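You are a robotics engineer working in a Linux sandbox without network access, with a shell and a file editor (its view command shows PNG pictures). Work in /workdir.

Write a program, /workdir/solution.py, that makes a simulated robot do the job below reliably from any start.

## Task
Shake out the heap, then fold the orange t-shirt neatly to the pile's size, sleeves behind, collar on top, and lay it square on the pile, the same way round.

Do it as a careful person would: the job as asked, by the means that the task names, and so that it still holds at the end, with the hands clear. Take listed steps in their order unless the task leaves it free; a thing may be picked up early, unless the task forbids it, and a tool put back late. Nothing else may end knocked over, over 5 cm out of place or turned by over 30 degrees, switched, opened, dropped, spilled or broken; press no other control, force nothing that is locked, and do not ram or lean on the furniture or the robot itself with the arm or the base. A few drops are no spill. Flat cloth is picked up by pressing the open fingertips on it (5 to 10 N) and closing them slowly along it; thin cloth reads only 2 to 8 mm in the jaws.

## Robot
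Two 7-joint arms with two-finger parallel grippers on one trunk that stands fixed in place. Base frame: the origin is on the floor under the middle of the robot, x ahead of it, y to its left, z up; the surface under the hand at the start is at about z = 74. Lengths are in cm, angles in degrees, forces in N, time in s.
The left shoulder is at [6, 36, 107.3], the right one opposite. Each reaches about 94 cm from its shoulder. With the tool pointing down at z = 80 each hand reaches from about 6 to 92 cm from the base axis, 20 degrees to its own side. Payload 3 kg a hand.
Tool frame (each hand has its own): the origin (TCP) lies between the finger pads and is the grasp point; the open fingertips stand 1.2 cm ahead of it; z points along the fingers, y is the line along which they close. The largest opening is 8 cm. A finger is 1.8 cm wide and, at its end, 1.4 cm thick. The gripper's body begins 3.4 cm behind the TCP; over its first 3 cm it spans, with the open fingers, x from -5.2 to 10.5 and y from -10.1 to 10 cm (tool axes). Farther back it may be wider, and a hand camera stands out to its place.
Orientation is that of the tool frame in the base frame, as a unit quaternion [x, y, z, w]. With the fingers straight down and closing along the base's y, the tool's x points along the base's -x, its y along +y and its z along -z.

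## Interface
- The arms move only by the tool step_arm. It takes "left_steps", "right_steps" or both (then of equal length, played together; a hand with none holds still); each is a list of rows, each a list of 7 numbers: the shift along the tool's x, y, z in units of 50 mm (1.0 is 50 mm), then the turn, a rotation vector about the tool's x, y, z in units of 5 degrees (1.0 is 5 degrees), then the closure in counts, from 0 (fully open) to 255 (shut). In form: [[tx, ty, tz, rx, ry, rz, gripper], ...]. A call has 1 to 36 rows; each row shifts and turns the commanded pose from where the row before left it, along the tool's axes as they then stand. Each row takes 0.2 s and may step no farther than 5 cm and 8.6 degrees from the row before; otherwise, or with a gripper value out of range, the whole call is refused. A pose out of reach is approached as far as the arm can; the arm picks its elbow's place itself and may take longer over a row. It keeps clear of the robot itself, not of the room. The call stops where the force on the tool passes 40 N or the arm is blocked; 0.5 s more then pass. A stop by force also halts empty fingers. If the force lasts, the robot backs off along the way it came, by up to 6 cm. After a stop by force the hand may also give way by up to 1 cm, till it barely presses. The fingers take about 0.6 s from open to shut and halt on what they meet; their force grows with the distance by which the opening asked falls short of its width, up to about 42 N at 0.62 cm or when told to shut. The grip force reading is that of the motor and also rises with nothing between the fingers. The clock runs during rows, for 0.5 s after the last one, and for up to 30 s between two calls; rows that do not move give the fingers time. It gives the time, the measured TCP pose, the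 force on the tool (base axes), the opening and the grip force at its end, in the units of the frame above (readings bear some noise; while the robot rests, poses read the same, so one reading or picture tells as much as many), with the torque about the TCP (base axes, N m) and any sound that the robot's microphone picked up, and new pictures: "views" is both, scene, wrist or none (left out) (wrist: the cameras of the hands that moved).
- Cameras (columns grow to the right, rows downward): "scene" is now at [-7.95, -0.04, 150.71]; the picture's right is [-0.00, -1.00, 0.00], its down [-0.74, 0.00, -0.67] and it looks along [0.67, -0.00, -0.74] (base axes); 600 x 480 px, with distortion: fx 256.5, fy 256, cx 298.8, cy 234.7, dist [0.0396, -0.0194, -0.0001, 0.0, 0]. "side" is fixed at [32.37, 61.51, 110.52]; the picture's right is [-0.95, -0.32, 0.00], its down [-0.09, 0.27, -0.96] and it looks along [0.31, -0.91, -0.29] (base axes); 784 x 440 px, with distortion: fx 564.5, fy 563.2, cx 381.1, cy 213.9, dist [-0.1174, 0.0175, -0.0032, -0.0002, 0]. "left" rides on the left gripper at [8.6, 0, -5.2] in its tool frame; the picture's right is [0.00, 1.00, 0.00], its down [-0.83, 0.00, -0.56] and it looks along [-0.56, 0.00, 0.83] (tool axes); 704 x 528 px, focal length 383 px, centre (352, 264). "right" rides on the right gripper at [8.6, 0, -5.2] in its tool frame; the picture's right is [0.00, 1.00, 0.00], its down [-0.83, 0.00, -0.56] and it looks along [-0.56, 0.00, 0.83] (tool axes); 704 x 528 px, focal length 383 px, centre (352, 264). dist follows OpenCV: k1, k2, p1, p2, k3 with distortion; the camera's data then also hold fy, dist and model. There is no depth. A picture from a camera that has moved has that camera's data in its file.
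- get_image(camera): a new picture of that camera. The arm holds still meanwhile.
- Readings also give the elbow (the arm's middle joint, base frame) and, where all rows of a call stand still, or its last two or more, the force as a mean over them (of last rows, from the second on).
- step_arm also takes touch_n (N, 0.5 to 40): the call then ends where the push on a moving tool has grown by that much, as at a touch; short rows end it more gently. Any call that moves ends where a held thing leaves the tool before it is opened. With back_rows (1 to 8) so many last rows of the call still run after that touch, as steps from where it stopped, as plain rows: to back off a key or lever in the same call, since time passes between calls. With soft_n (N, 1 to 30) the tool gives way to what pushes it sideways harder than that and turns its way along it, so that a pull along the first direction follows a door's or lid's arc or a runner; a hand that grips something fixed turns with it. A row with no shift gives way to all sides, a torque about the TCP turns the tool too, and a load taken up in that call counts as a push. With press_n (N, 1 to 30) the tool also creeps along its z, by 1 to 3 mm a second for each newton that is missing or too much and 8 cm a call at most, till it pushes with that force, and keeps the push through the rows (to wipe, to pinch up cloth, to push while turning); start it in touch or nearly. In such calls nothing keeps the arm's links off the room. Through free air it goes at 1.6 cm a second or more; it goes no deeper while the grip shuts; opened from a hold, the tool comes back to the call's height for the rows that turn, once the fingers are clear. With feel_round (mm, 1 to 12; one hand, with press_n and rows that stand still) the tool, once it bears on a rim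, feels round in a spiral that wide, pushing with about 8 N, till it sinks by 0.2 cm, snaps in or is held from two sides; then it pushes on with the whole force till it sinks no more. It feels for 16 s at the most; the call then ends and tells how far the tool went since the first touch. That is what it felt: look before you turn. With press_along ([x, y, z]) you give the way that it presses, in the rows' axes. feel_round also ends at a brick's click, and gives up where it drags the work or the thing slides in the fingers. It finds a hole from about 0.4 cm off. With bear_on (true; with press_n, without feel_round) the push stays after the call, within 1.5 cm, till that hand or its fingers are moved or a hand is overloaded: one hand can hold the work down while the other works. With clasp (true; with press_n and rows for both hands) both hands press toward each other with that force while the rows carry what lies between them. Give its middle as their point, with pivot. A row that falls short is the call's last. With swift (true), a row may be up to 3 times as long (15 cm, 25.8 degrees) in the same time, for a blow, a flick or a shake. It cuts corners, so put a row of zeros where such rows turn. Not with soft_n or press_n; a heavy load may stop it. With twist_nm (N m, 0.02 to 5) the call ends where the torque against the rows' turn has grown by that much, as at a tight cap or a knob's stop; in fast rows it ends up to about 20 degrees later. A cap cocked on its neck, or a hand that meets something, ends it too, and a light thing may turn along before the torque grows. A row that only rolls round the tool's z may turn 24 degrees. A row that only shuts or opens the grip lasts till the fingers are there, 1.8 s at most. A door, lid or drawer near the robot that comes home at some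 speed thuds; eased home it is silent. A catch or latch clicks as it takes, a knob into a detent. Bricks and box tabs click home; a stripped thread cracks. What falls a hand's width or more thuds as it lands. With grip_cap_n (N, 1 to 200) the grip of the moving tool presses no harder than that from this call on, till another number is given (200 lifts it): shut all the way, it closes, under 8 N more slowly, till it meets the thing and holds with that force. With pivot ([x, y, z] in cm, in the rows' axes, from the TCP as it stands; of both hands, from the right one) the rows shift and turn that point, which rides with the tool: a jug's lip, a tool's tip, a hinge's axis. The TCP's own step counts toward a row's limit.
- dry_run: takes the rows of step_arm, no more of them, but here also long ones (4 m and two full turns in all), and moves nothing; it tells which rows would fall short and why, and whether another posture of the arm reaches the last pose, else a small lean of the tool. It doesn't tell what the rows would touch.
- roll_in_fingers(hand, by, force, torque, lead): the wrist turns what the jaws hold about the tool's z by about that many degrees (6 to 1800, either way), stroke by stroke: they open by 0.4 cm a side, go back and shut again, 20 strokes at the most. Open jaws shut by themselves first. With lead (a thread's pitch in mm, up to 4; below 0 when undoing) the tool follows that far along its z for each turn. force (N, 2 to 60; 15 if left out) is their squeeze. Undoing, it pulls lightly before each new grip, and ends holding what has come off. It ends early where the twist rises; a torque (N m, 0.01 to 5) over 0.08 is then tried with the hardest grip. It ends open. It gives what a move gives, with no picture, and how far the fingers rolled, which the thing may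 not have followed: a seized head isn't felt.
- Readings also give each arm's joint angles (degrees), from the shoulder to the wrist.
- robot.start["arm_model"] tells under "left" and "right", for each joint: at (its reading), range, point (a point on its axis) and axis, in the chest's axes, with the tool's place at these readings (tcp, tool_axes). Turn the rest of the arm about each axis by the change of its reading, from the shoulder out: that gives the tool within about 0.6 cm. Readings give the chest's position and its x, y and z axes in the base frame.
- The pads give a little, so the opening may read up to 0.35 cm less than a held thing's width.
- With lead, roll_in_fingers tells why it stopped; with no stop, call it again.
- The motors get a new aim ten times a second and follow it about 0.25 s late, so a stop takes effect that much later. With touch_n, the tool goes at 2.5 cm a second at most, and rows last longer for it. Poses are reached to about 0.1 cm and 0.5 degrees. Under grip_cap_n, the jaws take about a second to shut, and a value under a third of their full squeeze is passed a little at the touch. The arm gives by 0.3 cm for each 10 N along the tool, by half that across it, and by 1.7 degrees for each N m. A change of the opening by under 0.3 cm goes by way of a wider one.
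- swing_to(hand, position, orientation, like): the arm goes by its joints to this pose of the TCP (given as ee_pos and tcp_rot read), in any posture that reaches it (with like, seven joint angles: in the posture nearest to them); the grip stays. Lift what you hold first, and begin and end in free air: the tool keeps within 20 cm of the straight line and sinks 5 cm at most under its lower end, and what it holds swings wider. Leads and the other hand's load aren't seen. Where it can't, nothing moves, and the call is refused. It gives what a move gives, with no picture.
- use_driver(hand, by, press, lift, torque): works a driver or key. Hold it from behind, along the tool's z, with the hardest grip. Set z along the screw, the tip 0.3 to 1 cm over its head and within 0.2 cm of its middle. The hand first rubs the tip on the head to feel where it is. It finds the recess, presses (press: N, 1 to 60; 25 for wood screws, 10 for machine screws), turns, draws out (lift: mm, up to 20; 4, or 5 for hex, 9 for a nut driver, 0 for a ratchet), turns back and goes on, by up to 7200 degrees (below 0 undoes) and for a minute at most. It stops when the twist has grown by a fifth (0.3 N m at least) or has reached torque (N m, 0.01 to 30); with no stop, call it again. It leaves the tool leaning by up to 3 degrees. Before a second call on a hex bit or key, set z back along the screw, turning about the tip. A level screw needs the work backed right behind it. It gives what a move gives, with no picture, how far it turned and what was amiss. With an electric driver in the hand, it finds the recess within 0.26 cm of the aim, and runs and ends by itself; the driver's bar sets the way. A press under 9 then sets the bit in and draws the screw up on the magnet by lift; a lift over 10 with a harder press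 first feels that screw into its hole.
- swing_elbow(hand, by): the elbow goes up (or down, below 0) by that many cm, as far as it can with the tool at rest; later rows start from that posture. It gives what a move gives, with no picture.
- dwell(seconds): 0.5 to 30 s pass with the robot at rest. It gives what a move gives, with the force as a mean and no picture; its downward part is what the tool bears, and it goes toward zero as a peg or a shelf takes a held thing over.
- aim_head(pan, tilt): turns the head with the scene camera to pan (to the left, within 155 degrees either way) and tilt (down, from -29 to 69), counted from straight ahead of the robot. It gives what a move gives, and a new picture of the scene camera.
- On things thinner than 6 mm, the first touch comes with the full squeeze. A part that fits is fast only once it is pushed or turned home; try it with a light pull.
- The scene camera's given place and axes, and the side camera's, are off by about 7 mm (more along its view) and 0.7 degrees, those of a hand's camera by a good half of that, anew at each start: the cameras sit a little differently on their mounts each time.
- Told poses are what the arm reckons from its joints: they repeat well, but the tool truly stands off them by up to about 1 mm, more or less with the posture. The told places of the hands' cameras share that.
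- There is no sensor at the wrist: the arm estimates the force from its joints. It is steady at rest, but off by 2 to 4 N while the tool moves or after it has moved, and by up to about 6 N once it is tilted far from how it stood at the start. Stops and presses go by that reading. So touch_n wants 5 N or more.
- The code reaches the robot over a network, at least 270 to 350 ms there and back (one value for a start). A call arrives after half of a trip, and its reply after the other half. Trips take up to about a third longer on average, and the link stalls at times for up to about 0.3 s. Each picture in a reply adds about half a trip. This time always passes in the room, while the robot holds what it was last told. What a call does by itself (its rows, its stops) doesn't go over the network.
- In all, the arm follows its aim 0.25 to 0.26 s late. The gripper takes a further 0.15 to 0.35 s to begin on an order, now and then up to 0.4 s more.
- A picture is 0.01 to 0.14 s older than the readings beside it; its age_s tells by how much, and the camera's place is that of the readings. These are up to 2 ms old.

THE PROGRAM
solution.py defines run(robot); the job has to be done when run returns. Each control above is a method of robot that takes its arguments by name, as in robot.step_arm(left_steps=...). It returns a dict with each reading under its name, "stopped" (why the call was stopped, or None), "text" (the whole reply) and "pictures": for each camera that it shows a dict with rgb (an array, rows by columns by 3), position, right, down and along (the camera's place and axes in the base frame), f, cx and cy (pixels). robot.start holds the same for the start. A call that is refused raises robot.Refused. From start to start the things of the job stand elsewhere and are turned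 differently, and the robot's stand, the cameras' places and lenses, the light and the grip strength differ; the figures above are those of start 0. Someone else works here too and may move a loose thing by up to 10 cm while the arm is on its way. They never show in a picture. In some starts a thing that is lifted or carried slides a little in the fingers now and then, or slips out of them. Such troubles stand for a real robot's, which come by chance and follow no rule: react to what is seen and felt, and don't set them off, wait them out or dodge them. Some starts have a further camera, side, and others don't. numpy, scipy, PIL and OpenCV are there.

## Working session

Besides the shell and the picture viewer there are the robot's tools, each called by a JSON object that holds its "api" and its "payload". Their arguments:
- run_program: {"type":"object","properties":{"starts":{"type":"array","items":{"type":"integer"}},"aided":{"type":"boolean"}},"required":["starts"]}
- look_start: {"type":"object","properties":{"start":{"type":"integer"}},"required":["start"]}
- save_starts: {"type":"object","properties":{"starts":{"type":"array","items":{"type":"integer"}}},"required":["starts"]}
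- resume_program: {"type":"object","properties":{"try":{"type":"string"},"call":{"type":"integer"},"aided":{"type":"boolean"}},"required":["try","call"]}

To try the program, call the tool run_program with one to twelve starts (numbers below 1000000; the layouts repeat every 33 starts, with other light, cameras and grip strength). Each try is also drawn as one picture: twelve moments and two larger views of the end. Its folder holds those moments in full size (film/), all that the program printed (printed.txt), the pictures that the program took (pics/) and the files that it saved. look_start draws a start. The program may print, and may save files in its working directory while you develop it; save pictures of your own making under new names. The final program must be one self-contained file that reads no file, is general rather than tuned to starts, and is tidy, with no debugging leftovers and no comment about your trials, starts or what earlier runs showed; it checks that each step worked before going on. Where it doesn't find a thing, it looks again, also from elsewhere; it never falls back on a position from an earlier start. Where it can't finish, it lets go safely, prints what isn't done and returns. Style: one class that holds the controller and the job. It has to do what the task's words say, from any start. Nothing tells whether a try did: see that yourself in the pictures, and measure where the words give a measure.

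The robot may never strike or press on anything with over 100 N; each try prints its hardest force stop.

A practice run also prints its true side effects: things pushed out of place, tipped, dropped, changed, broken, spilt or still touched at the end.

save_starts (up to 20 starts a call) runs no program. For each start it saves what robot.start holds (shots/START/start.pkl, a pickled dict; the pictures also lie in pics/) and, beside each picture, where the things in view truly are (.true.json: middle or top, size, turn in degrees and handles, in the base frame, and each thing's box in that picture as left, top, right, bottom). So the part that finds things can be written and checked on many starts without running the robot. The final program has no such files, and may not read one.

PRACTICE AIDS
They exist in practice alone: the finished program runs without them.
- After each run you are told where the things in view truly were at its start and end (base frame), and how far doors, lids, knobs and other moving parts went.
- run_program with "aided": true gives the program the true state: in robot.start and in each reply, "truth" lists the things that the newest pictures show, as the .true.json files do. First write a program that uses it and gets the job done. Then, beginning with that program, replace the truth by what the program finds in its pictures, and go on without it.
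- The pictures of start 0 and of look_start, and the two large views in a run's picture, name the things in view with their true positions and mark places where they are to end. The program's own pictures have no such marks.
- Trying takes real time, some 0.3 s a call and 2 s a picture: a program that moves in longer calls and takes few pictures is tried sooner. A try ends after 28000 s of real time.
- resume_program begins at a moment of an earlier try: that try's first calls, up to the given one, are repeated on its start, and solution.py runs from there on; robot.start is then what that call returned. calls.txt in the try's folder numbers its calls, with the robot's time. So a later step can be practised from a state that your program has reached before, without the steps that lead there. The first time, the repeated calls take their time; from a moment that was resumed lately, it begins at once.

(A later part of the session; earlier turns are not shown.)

View /workdir/tmp/m.png

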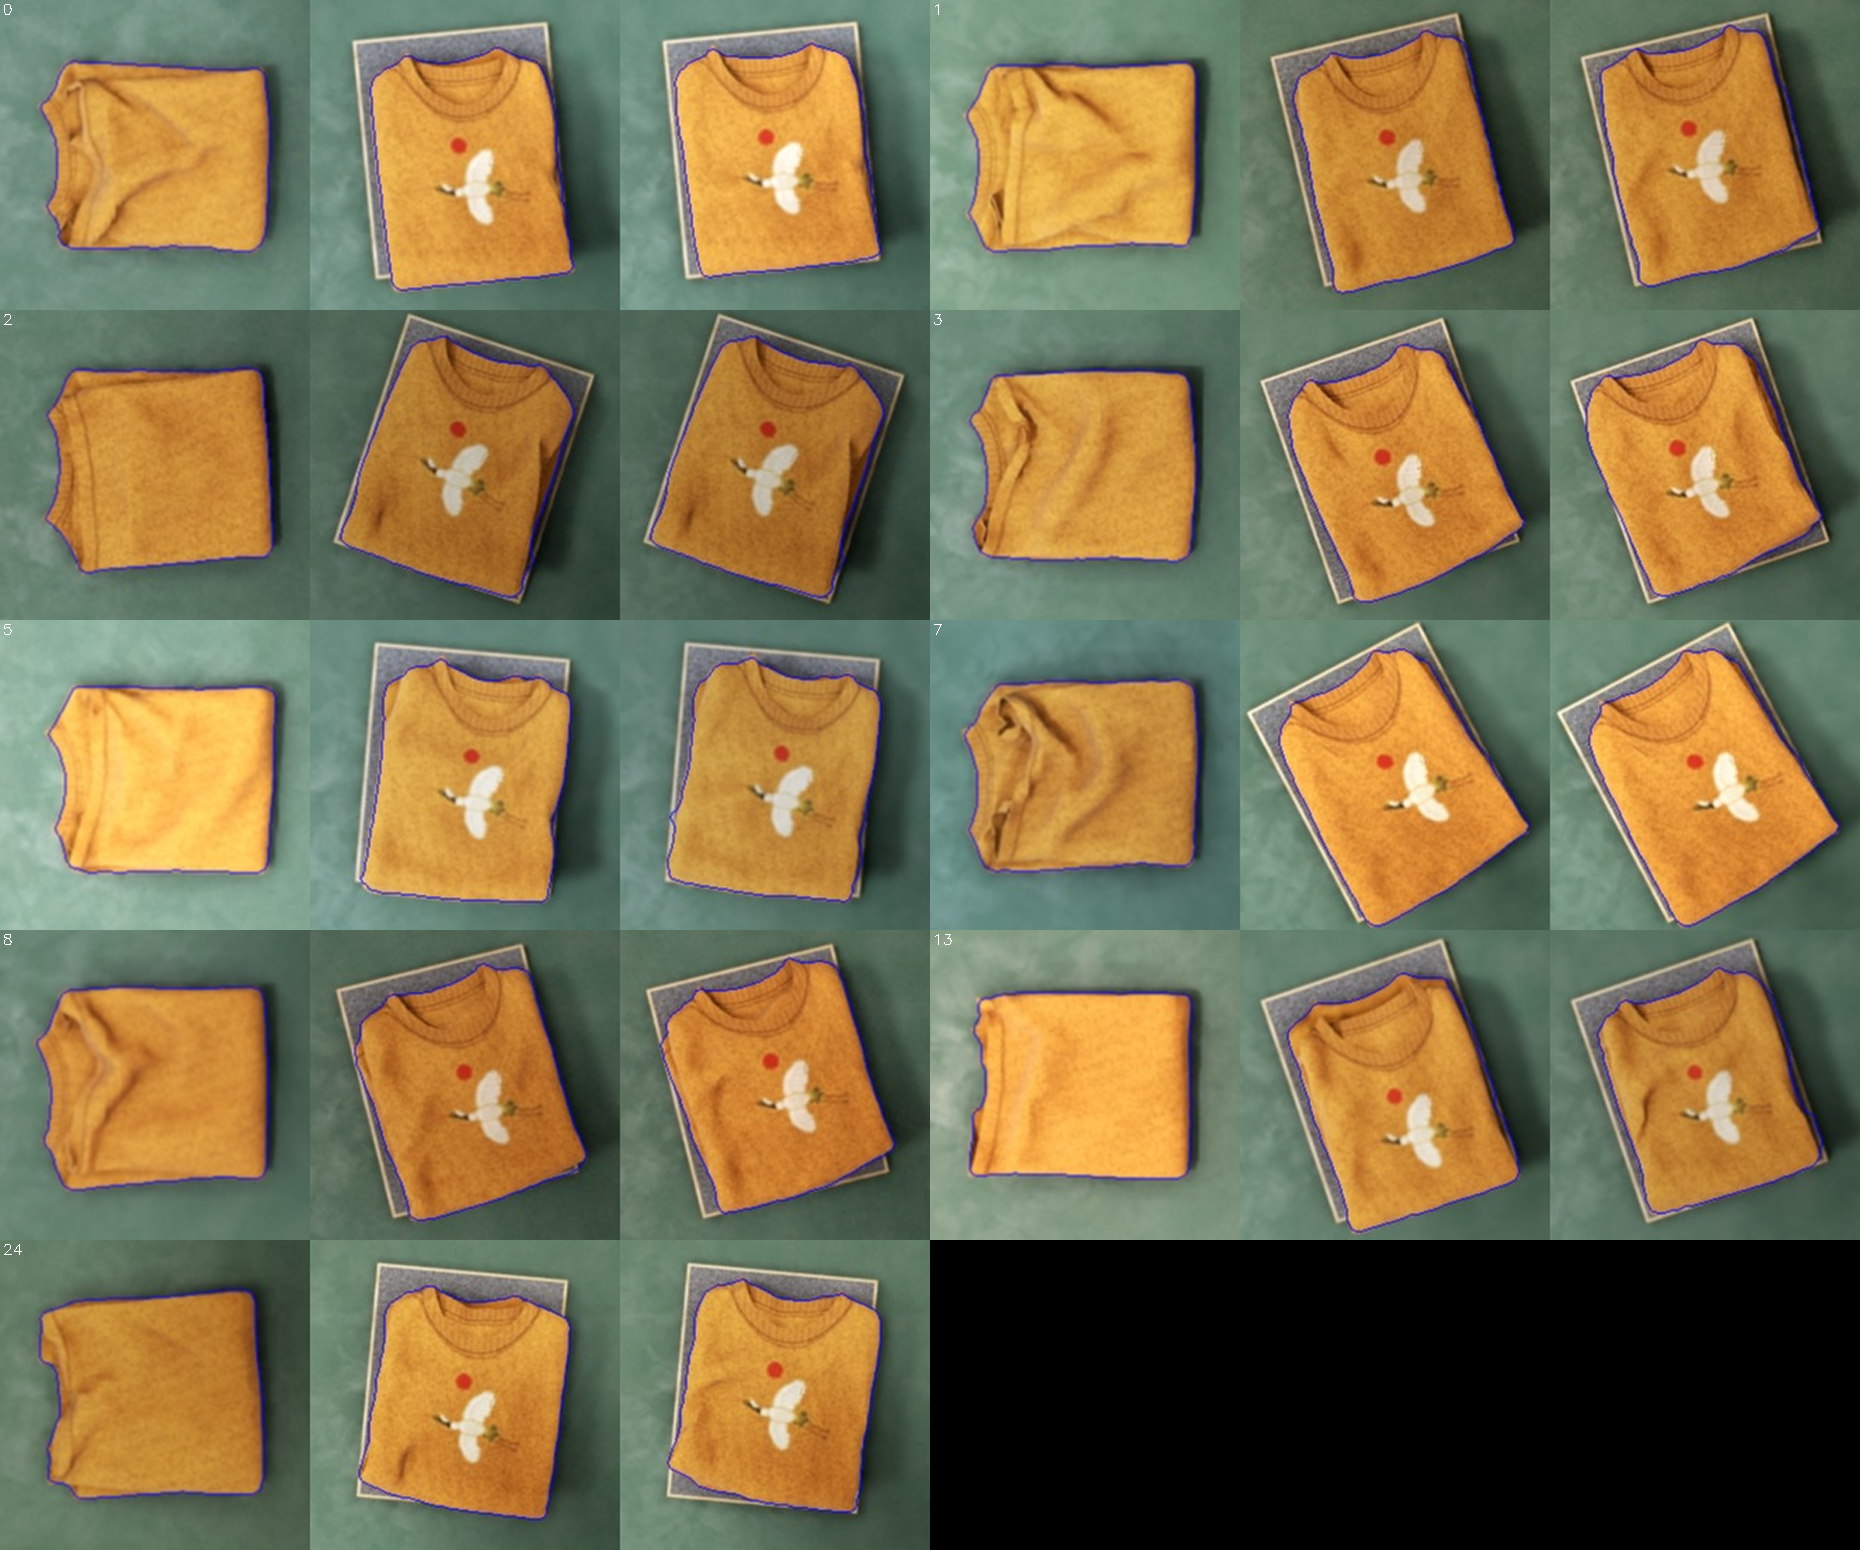

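```bash
cd /workdir; wc -l dev/main.py; sed -n 1,420p dev/main.py
```

```text
843 dev/main.py
"""Shake out a heaped t-shirt, fold it to the size of the pile and lay it on the pile.

Lengths are in cm and angles in degrees, in the robot's base frame.
"""
from contextlib import suppress
from functools import partial
from itertools import combinations, permutations, product
from types import SimpleNamespace

import cv2
import numpy as np
from scipy import ndimage as ndi
from scipy.spatial.transform import Rotation as Rot

HANDS = ("left", "right")
SHOULDER = {"left": np.array([6.0, 36.0, 107.3]), "right": np.array([6.0, -36.0, 107.3])}
VIEW_YAW = {"left": -90.0, "right": 160.0}
FINGERTIP = 1.2        # fingertips ahead of the TCP
TABLE_Z = 74.0
GRIPPER_BODY = [(x, side * y, -3.4) for x, y in ((-2, 10), (2, 10), (10.5, 2)) for side in (-1, 1)]
CAMERA_PITCH = 34.0    # between a hand's camera and its fingers
SCALE = 7              # pixels per cm in a top view
MAP_CORNER = np.array([125.0, 100.0])
MAP_SIZE = (110, 200)
PARTS = {"at": slice(0, 2), "z": 2, "yaw": 3, "lean": slice(4, 6), "opening": 6}
STEP = 0.5             # between the points of an outline


def unit(v):
    return v / np.maximum(np.linalg.norm(v, axis=-1, keepdims=True), 1e-9)


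def left_of(v):
    return np.stack([-v[..., 1], v[..., 0]], -1)


def heading(v):
    return float(np.degrees(np.arctan2(v[1], v[0])))


def direction(angle):
    return np.array([np.cos(np.radians(angle)), np.sin(np.radians(angle))])


def nearest_turn(angle, near, period=180.0):
    """The angle, changed by whole periods, that lies nearest to `near`."""
    return near + (angle - near + period / 2) % period - period / 2


def to_cm(pixels):
    return MAP_CORNER - np.asarray(pixels, float)[..., ::-1] / SCALE


def to_pixels(points):
    return (MAP_CORNER - np.asarray(points, float))[..., ::-1] * SCALE


def sample(image, points):
    """A top view's values at points of the table."""
    pixels = to_pixels(points)
    return ndi.map_coordinates(image, [pixels[..., 1], pixels[..., 0]], order=1)


def colours_at(picture, points):
    """What a picture shows at a grid of points in the base frame; black outside of it."""
    ray = points - np.asarray(picture["position"])
    depth = np.maximum(ray @ np.asarray(picture["along"]), 1e-3)
    x, y = ray @ np.asarray(picture["right"]) / depth, ray @ np.asarray(picture["down"]) / depth
    if picture.get("dist") is not None:
        k1, k2, p1, p2, k3 = picture["dist"]
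        r = np.minimum(x * x + y * y, 3.0)
        gain = 1 + k1 * r + k2 * r ** 2 + k3 * r ** 3
        x, y = (x * gain + 2 * p1 * x * y + p2 * (r + 2 * x * x),
                y * gain + 2 * p2 * x * y + p1 * (r + 2 * y * y))
    column = np.clip(picture["f"] * x + picture["cx"], -9, 9999)
    row = np.clip((picture.get("fy") or picture["f"]) * y + picture["cy"], -9, 9999)
    return cv2.remap(np.asarray(picture["rgb"], np.uint8), column.astype(np.float32),
                     row.astype(np.float32), cv2.INTER_LINEAR)


def top_view(picture, z):
    """A picture as a map of the level plane at height z."""
    rows, columns = np.indices((MAP_SIZE[0] * SCALE, MAP_SIZE[1] * SCALE))
    plane = to_cm(np.stack([columns, rows], -1))
    return colours_at(picture, np.dstack([plane, np.full(rows.shape, z)]))


def disc(radius):
    size = 2 * round(radius * SCALE) + 1
    return cv2.getStructuringElement(cv2.MORPH_ELLIPSE, (size, size))


def cloth_masks(image):
    """Where a top view shows orange cloth, print included, and where its pale print."""
    red, green, blue = cv2.split(cv2.GaussianBlur(image.astype(np.float32), (0, 0), 0.8) + 3)
    orange = ((red > 0.98 * green) & (red > 1.65 * blue) & (red > 35)).astype(np.uint8)
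    orange = cv2.morphologyEx(orange, cv2.MORPH_OPEN, disc(0.45))
    if not orange.any():
        return orange, orange
    near = cv2.dilate(orange, disc(2.5))
    table_tint = np.median((red / green)[near > orange])
    pale = near & (red > 0.8 * np.median(red[orange > 0])) & (red > 1.13 * table_tint * green)
    pale = cv2.morphologyEx(pale & (blue > 0.55 * red), cv2.MORPH_OPEN, disc(0.3))
    return cv2.morphologyEx(orange | pale, cv2.MORPH_CLOSE, disc(0.6)), pale


def patches(mask, least_area):
    """The separate patches of a top view's mask, with their holes filled, largest first."""
    found = []
    for contour in cv2.findContours(mask, cv2.RETR_EXTERNAL, cv2.CHAIN_APPROX_NONE)[0]:
        area = cv2.contourArea(contour) / SCALE ** 2
        if area < least_area:
            continue
        filled = cv2.drawContours(np.zeros_like(mask), [contour], 0, 1, -1)
        line = ndi.gaussian_filter1d(to_cm(contour[:, 0]), 1.5, axis=0, mode="wrap")
        if cv2.contourArea(line.astype(np.float32), True) < 0:
            line = line[::-1]
        line = np.vstack([line, line[:1]])
        run = np.r_[0, np.cumsum(np.linalg.norm(np.diff(line, axis=0), axis=1))]
        even = np.arange(0, run[-1], STEP)
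        outline = np.stack([np.interp(even, run, line[:, k]) for k in (0, 1)], 1)
        centre = to_cm(np.argwhere(filled).mean(0)[::-1])
        found.append(SimpleNamespace(mask=filled, outline=outline, area=area, centre=centre))
    return sorted(found, key=lambda patch: -patch.area)


def table_bounds(image):
    """The lowest and the highest x and y of the green table top in the middle of a top view."""
    tint = np.log(cv2.GaussianBlur(image.astype(np.float32), (0, 0), 4) + 3)
    tint = tint[..., 1] - tint[..., 0]
    rows, columns = np.array(tint.shape) // 3
    green = tint > np.median(tint[rows:-rows // 2, columns:-columns]) - 0.11
    top = patches(cv2.morphologyEx(green.astype(np.uint8), cv2.MORPH_OPEN, disc(2.0)), 0)[0]
    return np.percentile(top.outline, [3, 97], axis=0)


def corners(patch, radius=3.0):
    """The tips of an outline, with their way inward and the share of cloth around them."""
    span = np.arange(-radius, radius + 0.01, 0.25)
    around = np.stack(np.meshgrid(span, span), -1).reshape(-1, 2)
    around = around[np.linalg.norm(around, axis=1) <= radius]
    inside = sample(patch.mask.astype(np.float32), patch.outline[:, None] + around)
    share = ndi.gaussian_filter1d(inside.mean(1), 1.0, mode="wrap")
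    tips = np.flatnonzero((share == ndi.minimum_filter1d(share, 11, mode="wrap")) & (share < 0.44))
    return [SimpleNamespace(index=i, at=patch.outline[i], inward=unit(inside[i] @ around),
                            share=share[i]) for i in tips]


def stitching(patch, image):
    """How clearly a dark line of stitches runs inside each point of an outline."""
    shade = ndi.gaussian_filter(np.log(image[..., :2].sum(-1, dtype=np.float32) + 10), 0.6)
    line = ndi.gaussian_filter1d(patch.outline, 1.0, axis=0, mode="wrap")
    inward = left_of(unit(np.roll(line, -3, 0) - np.roll(line, 3, 0)))
    depths = np.arange(0.5, 2.95, 0.1)
    band = sample(shade, line[:, None] + depths[:, None] * inward[:, None])
    band = ndi.uniform_filter1d(band, 7, axis=0, mode="wrap")
    dip = np.minimum(band[:, :-10], band[:, 10:]) - band[:, 5:-5]
    return np.clip(dip.max(1) / 0.05, 0, 1)


def stitched_edges(patch, shortest, longest):
    """The straight pieces of an outline from corner to corner, the most like a hem first."""
    stitched, edges = stitching(patch, patch.image), []
    for first, last in permutations(corners(patch), 2):
        piece = np.arange(first.index, first.index + (last.index - first.index) % len(stitched))
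        chord = np.linalg.norm(last.at - first.at)
        if max(shortest, 0.9 * len(piece) * STEP) < chord < longest:
            bulge = (patch.outline.take(piece, 0, mode="wrap") - first.at) @ left_of(last.at - first.at) / chord
            score = (stitched.take(piece, mode="wrap").mean() - 5 * max(first.share + last.share - 0.74, 0)
                     - 0.2 * max(np.ptp(bulge) - 2, 0))
            edges.append(SimpleNamespace(ends=(first, last), length=chord, score=score))
    return sorted(edges, key=lambda edge: -edge.score)


def frame_of(patch, near):
    """The rectangle around a patch; its axis is the side's direction nearest to `near`.

    Its notch is the depth of the hollow, such as a collar makes, in the side that the axis points at.
    """
    axis = direction(nearest_turn(cv2.minAreaRect(patch.outline.astype(np.float32))[2], near, 90))
    axes = np.array([axis, left_of(axis)])
    low, high = np.percentile(patch.outline @ axes.T, [1, 99], axis=0)
    length, width = high - low
    along, across = (patch.outline @ axes.T - (low + high) / 2).T
    return SimpleNamespace(centre=(low + high) / 2 @ axes, axis=axis, length=length, width=width,
                           fill=patch.area / length / width, notch=length / 2 - along[np.abs(across) < 1].max())


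def overlap(one, other):
    return np.count_nonzero(one & other) / np.count_nonzero(one | other)


def collar_of(shirt, along):
    """The middle of the hollow at that end of an outline where `along` is greatest."""
    hull, top = cv2.convexHull(shirt.outline.astype(np.float32)), shirt.outline[along > along.max() - 3.5]
    depths = np.array([cv2.pointPolygonTest(hull, point.tolist(), True) for point in top])
    return np.average(top, axis=0, weights=depths ** 4 + 1e-3)


def measure_flat(shirt, hem):
    """An open shirt's outline along and across its middle line, and its worst flaw in cm; or None."""
    edge = hem[1].at - hem[0].at
    along = (shirt.outline - hem[0].at) @ left_of(unit(edge))
    if along.max() < 1.18 * np.linalg.norm(edge):
        return None
    sides = shirt.outline[np.abs(along - 9) < 2]
    waist = (sides[(sides @ edge).argmin()] + sides[(sides @ edge).argmax()]) / 2
    axis = unit(collar_of(shirt, along) - waist)
    axes = np.array([axis, -left_of(axis)])
    along, across = ((shirt.outline - waist) @ axes.T).T
    width = 2 * np.median(np.abs(across[np.abs(along) < 3]))
    hem_at = np.percentile(along, 8)
    along, origin = along - hem_at, waist + hem_at * axis
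    body = (np.abs(across) < 0.36 * width) | (along < 0.6 * width)
    expected = origin + np.vstack([np.c_[along, -across][body], (0, width / 2), (0, -width / 2)]) @ axes
    flaw = np.linalg.norm(expected[:, None] - shirt.outline, axis=2).min(1).max()
    return SimpleNamespace(origin=origin, axes=axes, along=along, across=across, length=along.max(), collar=0,
                           hem_width=width, flaw=max(flaw, 1.37 * width - along.max()), face_up=shirt.face_up)


def find_hem(shirt, folded_width):
    """The hem's two corners, and the shirt's measures if it lies open; None for what is missing."""
    edges = stitched_edges(shirt, 1.4 * folded_width, 2.05 * folded_width)
    flats = [(edge.ends, flat) for edge in edges if (flat := measure_flat(shirt, edge.ends)) and flat.flaw < 5.5]
    if flats:
        return min(flats, key=lambda found: found[1].flaw)
    hems = [edge.ends for edge in edges if edge.score > 0.68 and edge.length > 1.55 * folded_width]
    return (hems[0] if hems else None), None


def rated_corners(shirt, folded_width, let_go_at):
    """The corners, rated by how like a stitched corner, best a cuff's, they look or looked before."""
    tips, stitched = corners(shirt), stitching(shirt, shirt.image)
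    cuffs = stitched_edges(shirt, 0.3 * folded_width, 0.6 * folded_width)
    for tip in tips:
        earlier = [cuff for at, cuff in let_go_at if np.linalg.norm(tip.at - at) < 7]
        tip.seam = max(stitched.take(tip.index + way * np.arange(4, 24), mode="wrap").mean() for way in (1, -1))
        tip.cuff = max([0, *earlier, *(edge.score for edge in cuffs for end in edge.ends if end.index == tip.index)])
        tip.was_held = bool(earlier)
        tip.rating = 0.7 * (tip.cuff + max(tip.seam, 0.8 * tip.was_held)) - 8 * max(tip.share, 0.36)
    return tips


def measure_strip(shirt):
    """A shirt's outline along and across its folded near edge, counted from its right end."""
    normal = left_of(unit(np.roll(shirt.outline, -3, 0) - np.roll(shirt.outline, 3, 0)))
    near_edge = shirt.outline[(normal[:, 0] > 0.9) & (shirt.outline[:, 0] < shirt.centre[0])]
    origin, axis = line_through(near_edge if len(near_edge) > 5 else shirt.outline, (0, 1))
    axes = np.array([axis, -left_of(axis)])
    along, across = ((shirt.outline - origin) @ axes.T).T
    end = np.percentile(along, 6)
    along = along - end
    return SimpleNamespace(origin=origin + end * axis, axes=axes, along=along, across=across, length=along.max(),
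                           collar=(collar_of(shirt, along) - origin) @ axes[1], face_up=shirt.face_up,
                           hem_width=across[np.abs(along - 2.5) < 1].max(), frame=frame_of(shirt, heading(axis)))


def line_through(points, near):
    """A point and the direction, on the side of `near`, of the line that most points lie on."""
    fit = cv2.fitLine(points.astype(np.float32), cv2.DIST_L1, 0, 0.01, 0.01).ravel().astype(float)
    return fit[2:], fit[:2] * np.sign(fit[:2] @ near)


def orientation(yaw, lean):
    """The fingers point down, are turned by yaw and then swing out along the vector `lean`."""
    return (Rot.from_rotvec([lean[1], -lean[0], 0], degrees=True)
            * Rot.from_euler("yz", [180, yaw], degrees=True))


def lowest_height(yaw, lean):
    """How low the TCP may go before the gripper's body meets the table."""
    return TABLE_Z + 0.5 - orientation(yaw, lean).apply(GRIPPER_BODY)[:, 2].min()


def easy_yaw(hand, at):
    """The yaw in the middle of a wrist's range."""
    return heading(at - SHOULDER[hand][:2]) + (-45 if hand == "left" else 45)


def in_reach(hand, at, z, lean):
    fingers = orientation(0, lean).apply([0, 0, 1])
    flange = np.r_[at, z] - 20.7 * fingers - SHOULDER[hand]
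    return 25 < np.hypot(flange @ fingers, np.linalg.norm(np.cross(flange, fingers)) - 8.8) < 69.5


def spot(hand, at, z, lean=(0, 0), **more):
    """A waypoint, with as much further lean from or to the shoulder as the arm needs."""
    outward = unit(at - SHOULDER[hand][:2])
    leans = [lean + outward * angle for angle in sorted(range(-40, 56, 2), key=abs)]
    lean = next((each for each in leans if in_reach(hand, at, z, each)), leans[-1])
    return dict(at=at, z=z, lean=lean, **more)


def grip_at(hand, at, yaw, slack=0):
    """A waypoint that sets both fingertips on a point of the table, or None if out of reach."""
    for turn in sorted(range(-slack, slack + 1, 15), key=abs):
        for angle in (8, 0, 16, -8, 24, -16, 32, -21):
            lean = angle * direction(yaw + turn + 180)
            if abs(yaw + turn - easy_yaw(hand, at)) < 150 and in_reach(hand, at, TABLE_Z + 1, lean):
                return dict(at=at, yaw=yaw + turn, lean=lean)
    return None


def grips_at(points, closing=None, slack=0):
    """Shares two points out between the hands so that the arms keep apart, or gives None.

    The fingers close across the line between the points, or along the `closing` direction.
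    """
    best, best_room = None, 8.0
    for order in permutations((0, 1)):
        line = nearest_turn(heading(points[order[0]] - points[order[1]]), 90, 360)
        grips, arms = {}, []
        for hand, k, yaw in zip(HANDS, order, (line - 180, line)):
            if closing is not None:
                yaw = nearest_turn(heading(closing) + 90, yaw - 5 * np.sign(SHOULDER[hand][1]))
            grips[hand] = grip_at(hand, points[k], yaw, slack)
            arms.append(np.linspace(SHOULDER[hand][:2], points[k]))
        room = np.linalg.norm(arms[0][:, None] - arms[1], axis=2).min()
        if all(grips.values()) and room > best_room:
            best, best_room = grips, room
    return best


def hem_grips(hem):
    edge = unit(hem[1].at - hem[0].at)
    points = [end.at + 0.8 * left_of(edge) + inset * edge for end, inset in zip(hem, (2, -2))]
    return grips_at(points, left_of(edge), 90)


def corner_pairs(tips):
    """Grips for pairs of corners that are far apart and were not both just held, the best first."""
    pairs = [(one.rating + other.rating + 0.015 * gap, (one, other)) for one, other in combinations(tips, 2)
             if (gap := np.linalg.norm(one.at - other.at)) > 25 and not (one.was_held and other.was_held)]
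    return [grips for _, pair in sorted(pairs, key=lambda rated: -rated[0])
            if (grips := grips_at([tip.at + 2 * tip.inward for tip in pair], slack=90))]


def row_between(start, end):
    before, after = orientation(start[3], start[4:6]), orientation(end[3], end[4:6])
    shift = before.inv().apply(end[:3] - start[:3]) / 5
    turn = (before.inv() * after).as_rotvec(degrees=True) / 5
    return [*np.round(np.r_[shift, turn], 6).tolist(), round(255 * (1 - float(end[6]) / 8))]


class ShirtFolder:
    """Drives both arms through the job. A step that fails raises RuntimeError."""

    def __init__(self, robot):
        self.robot = robot
        self.readings = robot.start
        self.opening = dict.fromkeys(HANDS, 8.0)
        self.camera_error = dict.fromkeys(HANDS, np.zeros(2))
        self.table = self.pile = self.pile_z = self.near_x = None

    @property
    def work_y(self):
        """The middle of the free part of the table, to the left of the pile."""
        return min(max(self.pile.centre[1] + 45, 6), self.table[1, 1] - 29)

    # Moving

    def pose(self, hand):
        """x, y, z, yaw, the lean's x and y, and the opening."""
        tool = Rot.from_quat(self.readings[hand + "_tcp_rot"])
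        fingers = tool.apply([0, 0, 1])
        lean = unit(fingers[:2]) * np.degrees(np.arctan2(np.hypot(*fingers[:2]), -fingers[2]))
        yaw = -(orientation(0, lean).inv() * tool).as_rotvec(degrees=True)[2]
        place = np.array(self.readings[hand + "_ee_pos"])
        return np.r_[place, nearest_turn(yaw, easy_yaw(hand, place[:2]), 360), lean, self.opening[hand]]

    def move(self, *legs, pace=4.5, **options):
        """Goes through legs {hand: waypoint}. What a waypoint doesn't name stays as it is."""
        tracks = {hand: [self.pose(hand)] for leg in legs for hand in leg}
        for leg in legs:
            goals, count = {hand: track[-1].copy() for hand, track in tracks.items()}, 1
            for hand, waypoint in leg.items():
                for name in PARTS.keys() & waypoint.keys():
                    goals[hand][PARTS[name]] = waypoint[name]
                goals[hand][:3] += waypoint.get("by", 0)
                goals[hand][2] = max(goals[hand][2], lowest_height(goals[hand][3], goals[hand][4:6]))
                change = goals[hand] - tracks[hand][-1]
                needed = max(np.linalg.norm(change[:3]) / pace, np.linalg.norm(change[3:6]) / 7.4)
                count = max(count, waypoint.get("rows", 1), int(np.ceil(needed)))
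            for hand, track in tracks.items():
                steps = np.linspace(track[-1], goals[hand], count + 1)[1:]
                if "rows" not in leg.get(hand, {}):
                    steps[:, 6] = goals[hand][6]
                track.extend(steps)
        rows = {hand: list(map(row_between, track, track[1:])) for hand, track in tracks.items()}
        for first in range(0, max(map(len, rows.values())), 36):
            self.readings = self.robot.step_arm(
                **{hand + "_steps": rows[hand][first:first + 36] for hand in rows}, **options)
            aims = {hand: track[:first + 37][-1] for hand, track in tracks.items()}
            self.opening.update({hand: aim[6] for hand, aim in aims.items()})
            stopped = self.readings["stopped"]
            if stopped and "touch_n" in options and "left the tool" not in stopped:
                return
            if stopped:
                raise RuntimeError(stopped)
            miss = max(np.linalg.norm(self.pose(hand)[:3] - aim[:3]) for hand, aim in aims.items())
            if miss > 3 and "press_n" not in options:
                raise RuntimeError("a hand did not get to its place")

    def swing(self, hand, at, z, yaw, lean):
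        """Goes through free air into the posture that keeps the elbow upright."""
        if np.abs(self.pose(hand)[:6] - np.r_[at, z, yaw, lean]).max() < 1:
            return
        mirror, bearing = -np.sign(SHOULDER[hand][1]), heading(at - SHOULDER[hand][:2])
        upright = np.array([mirror * bearing, 10, 0, 120, 0, 55, mirror * (bearing - yaw)])
        try:
            self.readings = self.robot.swing_to(
                hand=hand, position=np.r_[at, z].tolist(), like=upright.tolist(),
                orientation=orientation(yaw, lean).as_quat().tolist())
        except self.robot.Refused:
            self.move({hand: dict(at=at, z=z, yaw=yaw, lean=lean)})
        if self.readings["stopped"]:
            raise RuntimeError(self.readings["stopped"])

    def park(self, hand):
        y = self.work_y + 42 if hand == "left" else max(self.pile.centre[1] - 5, self.table[0, 1] + 24)
```

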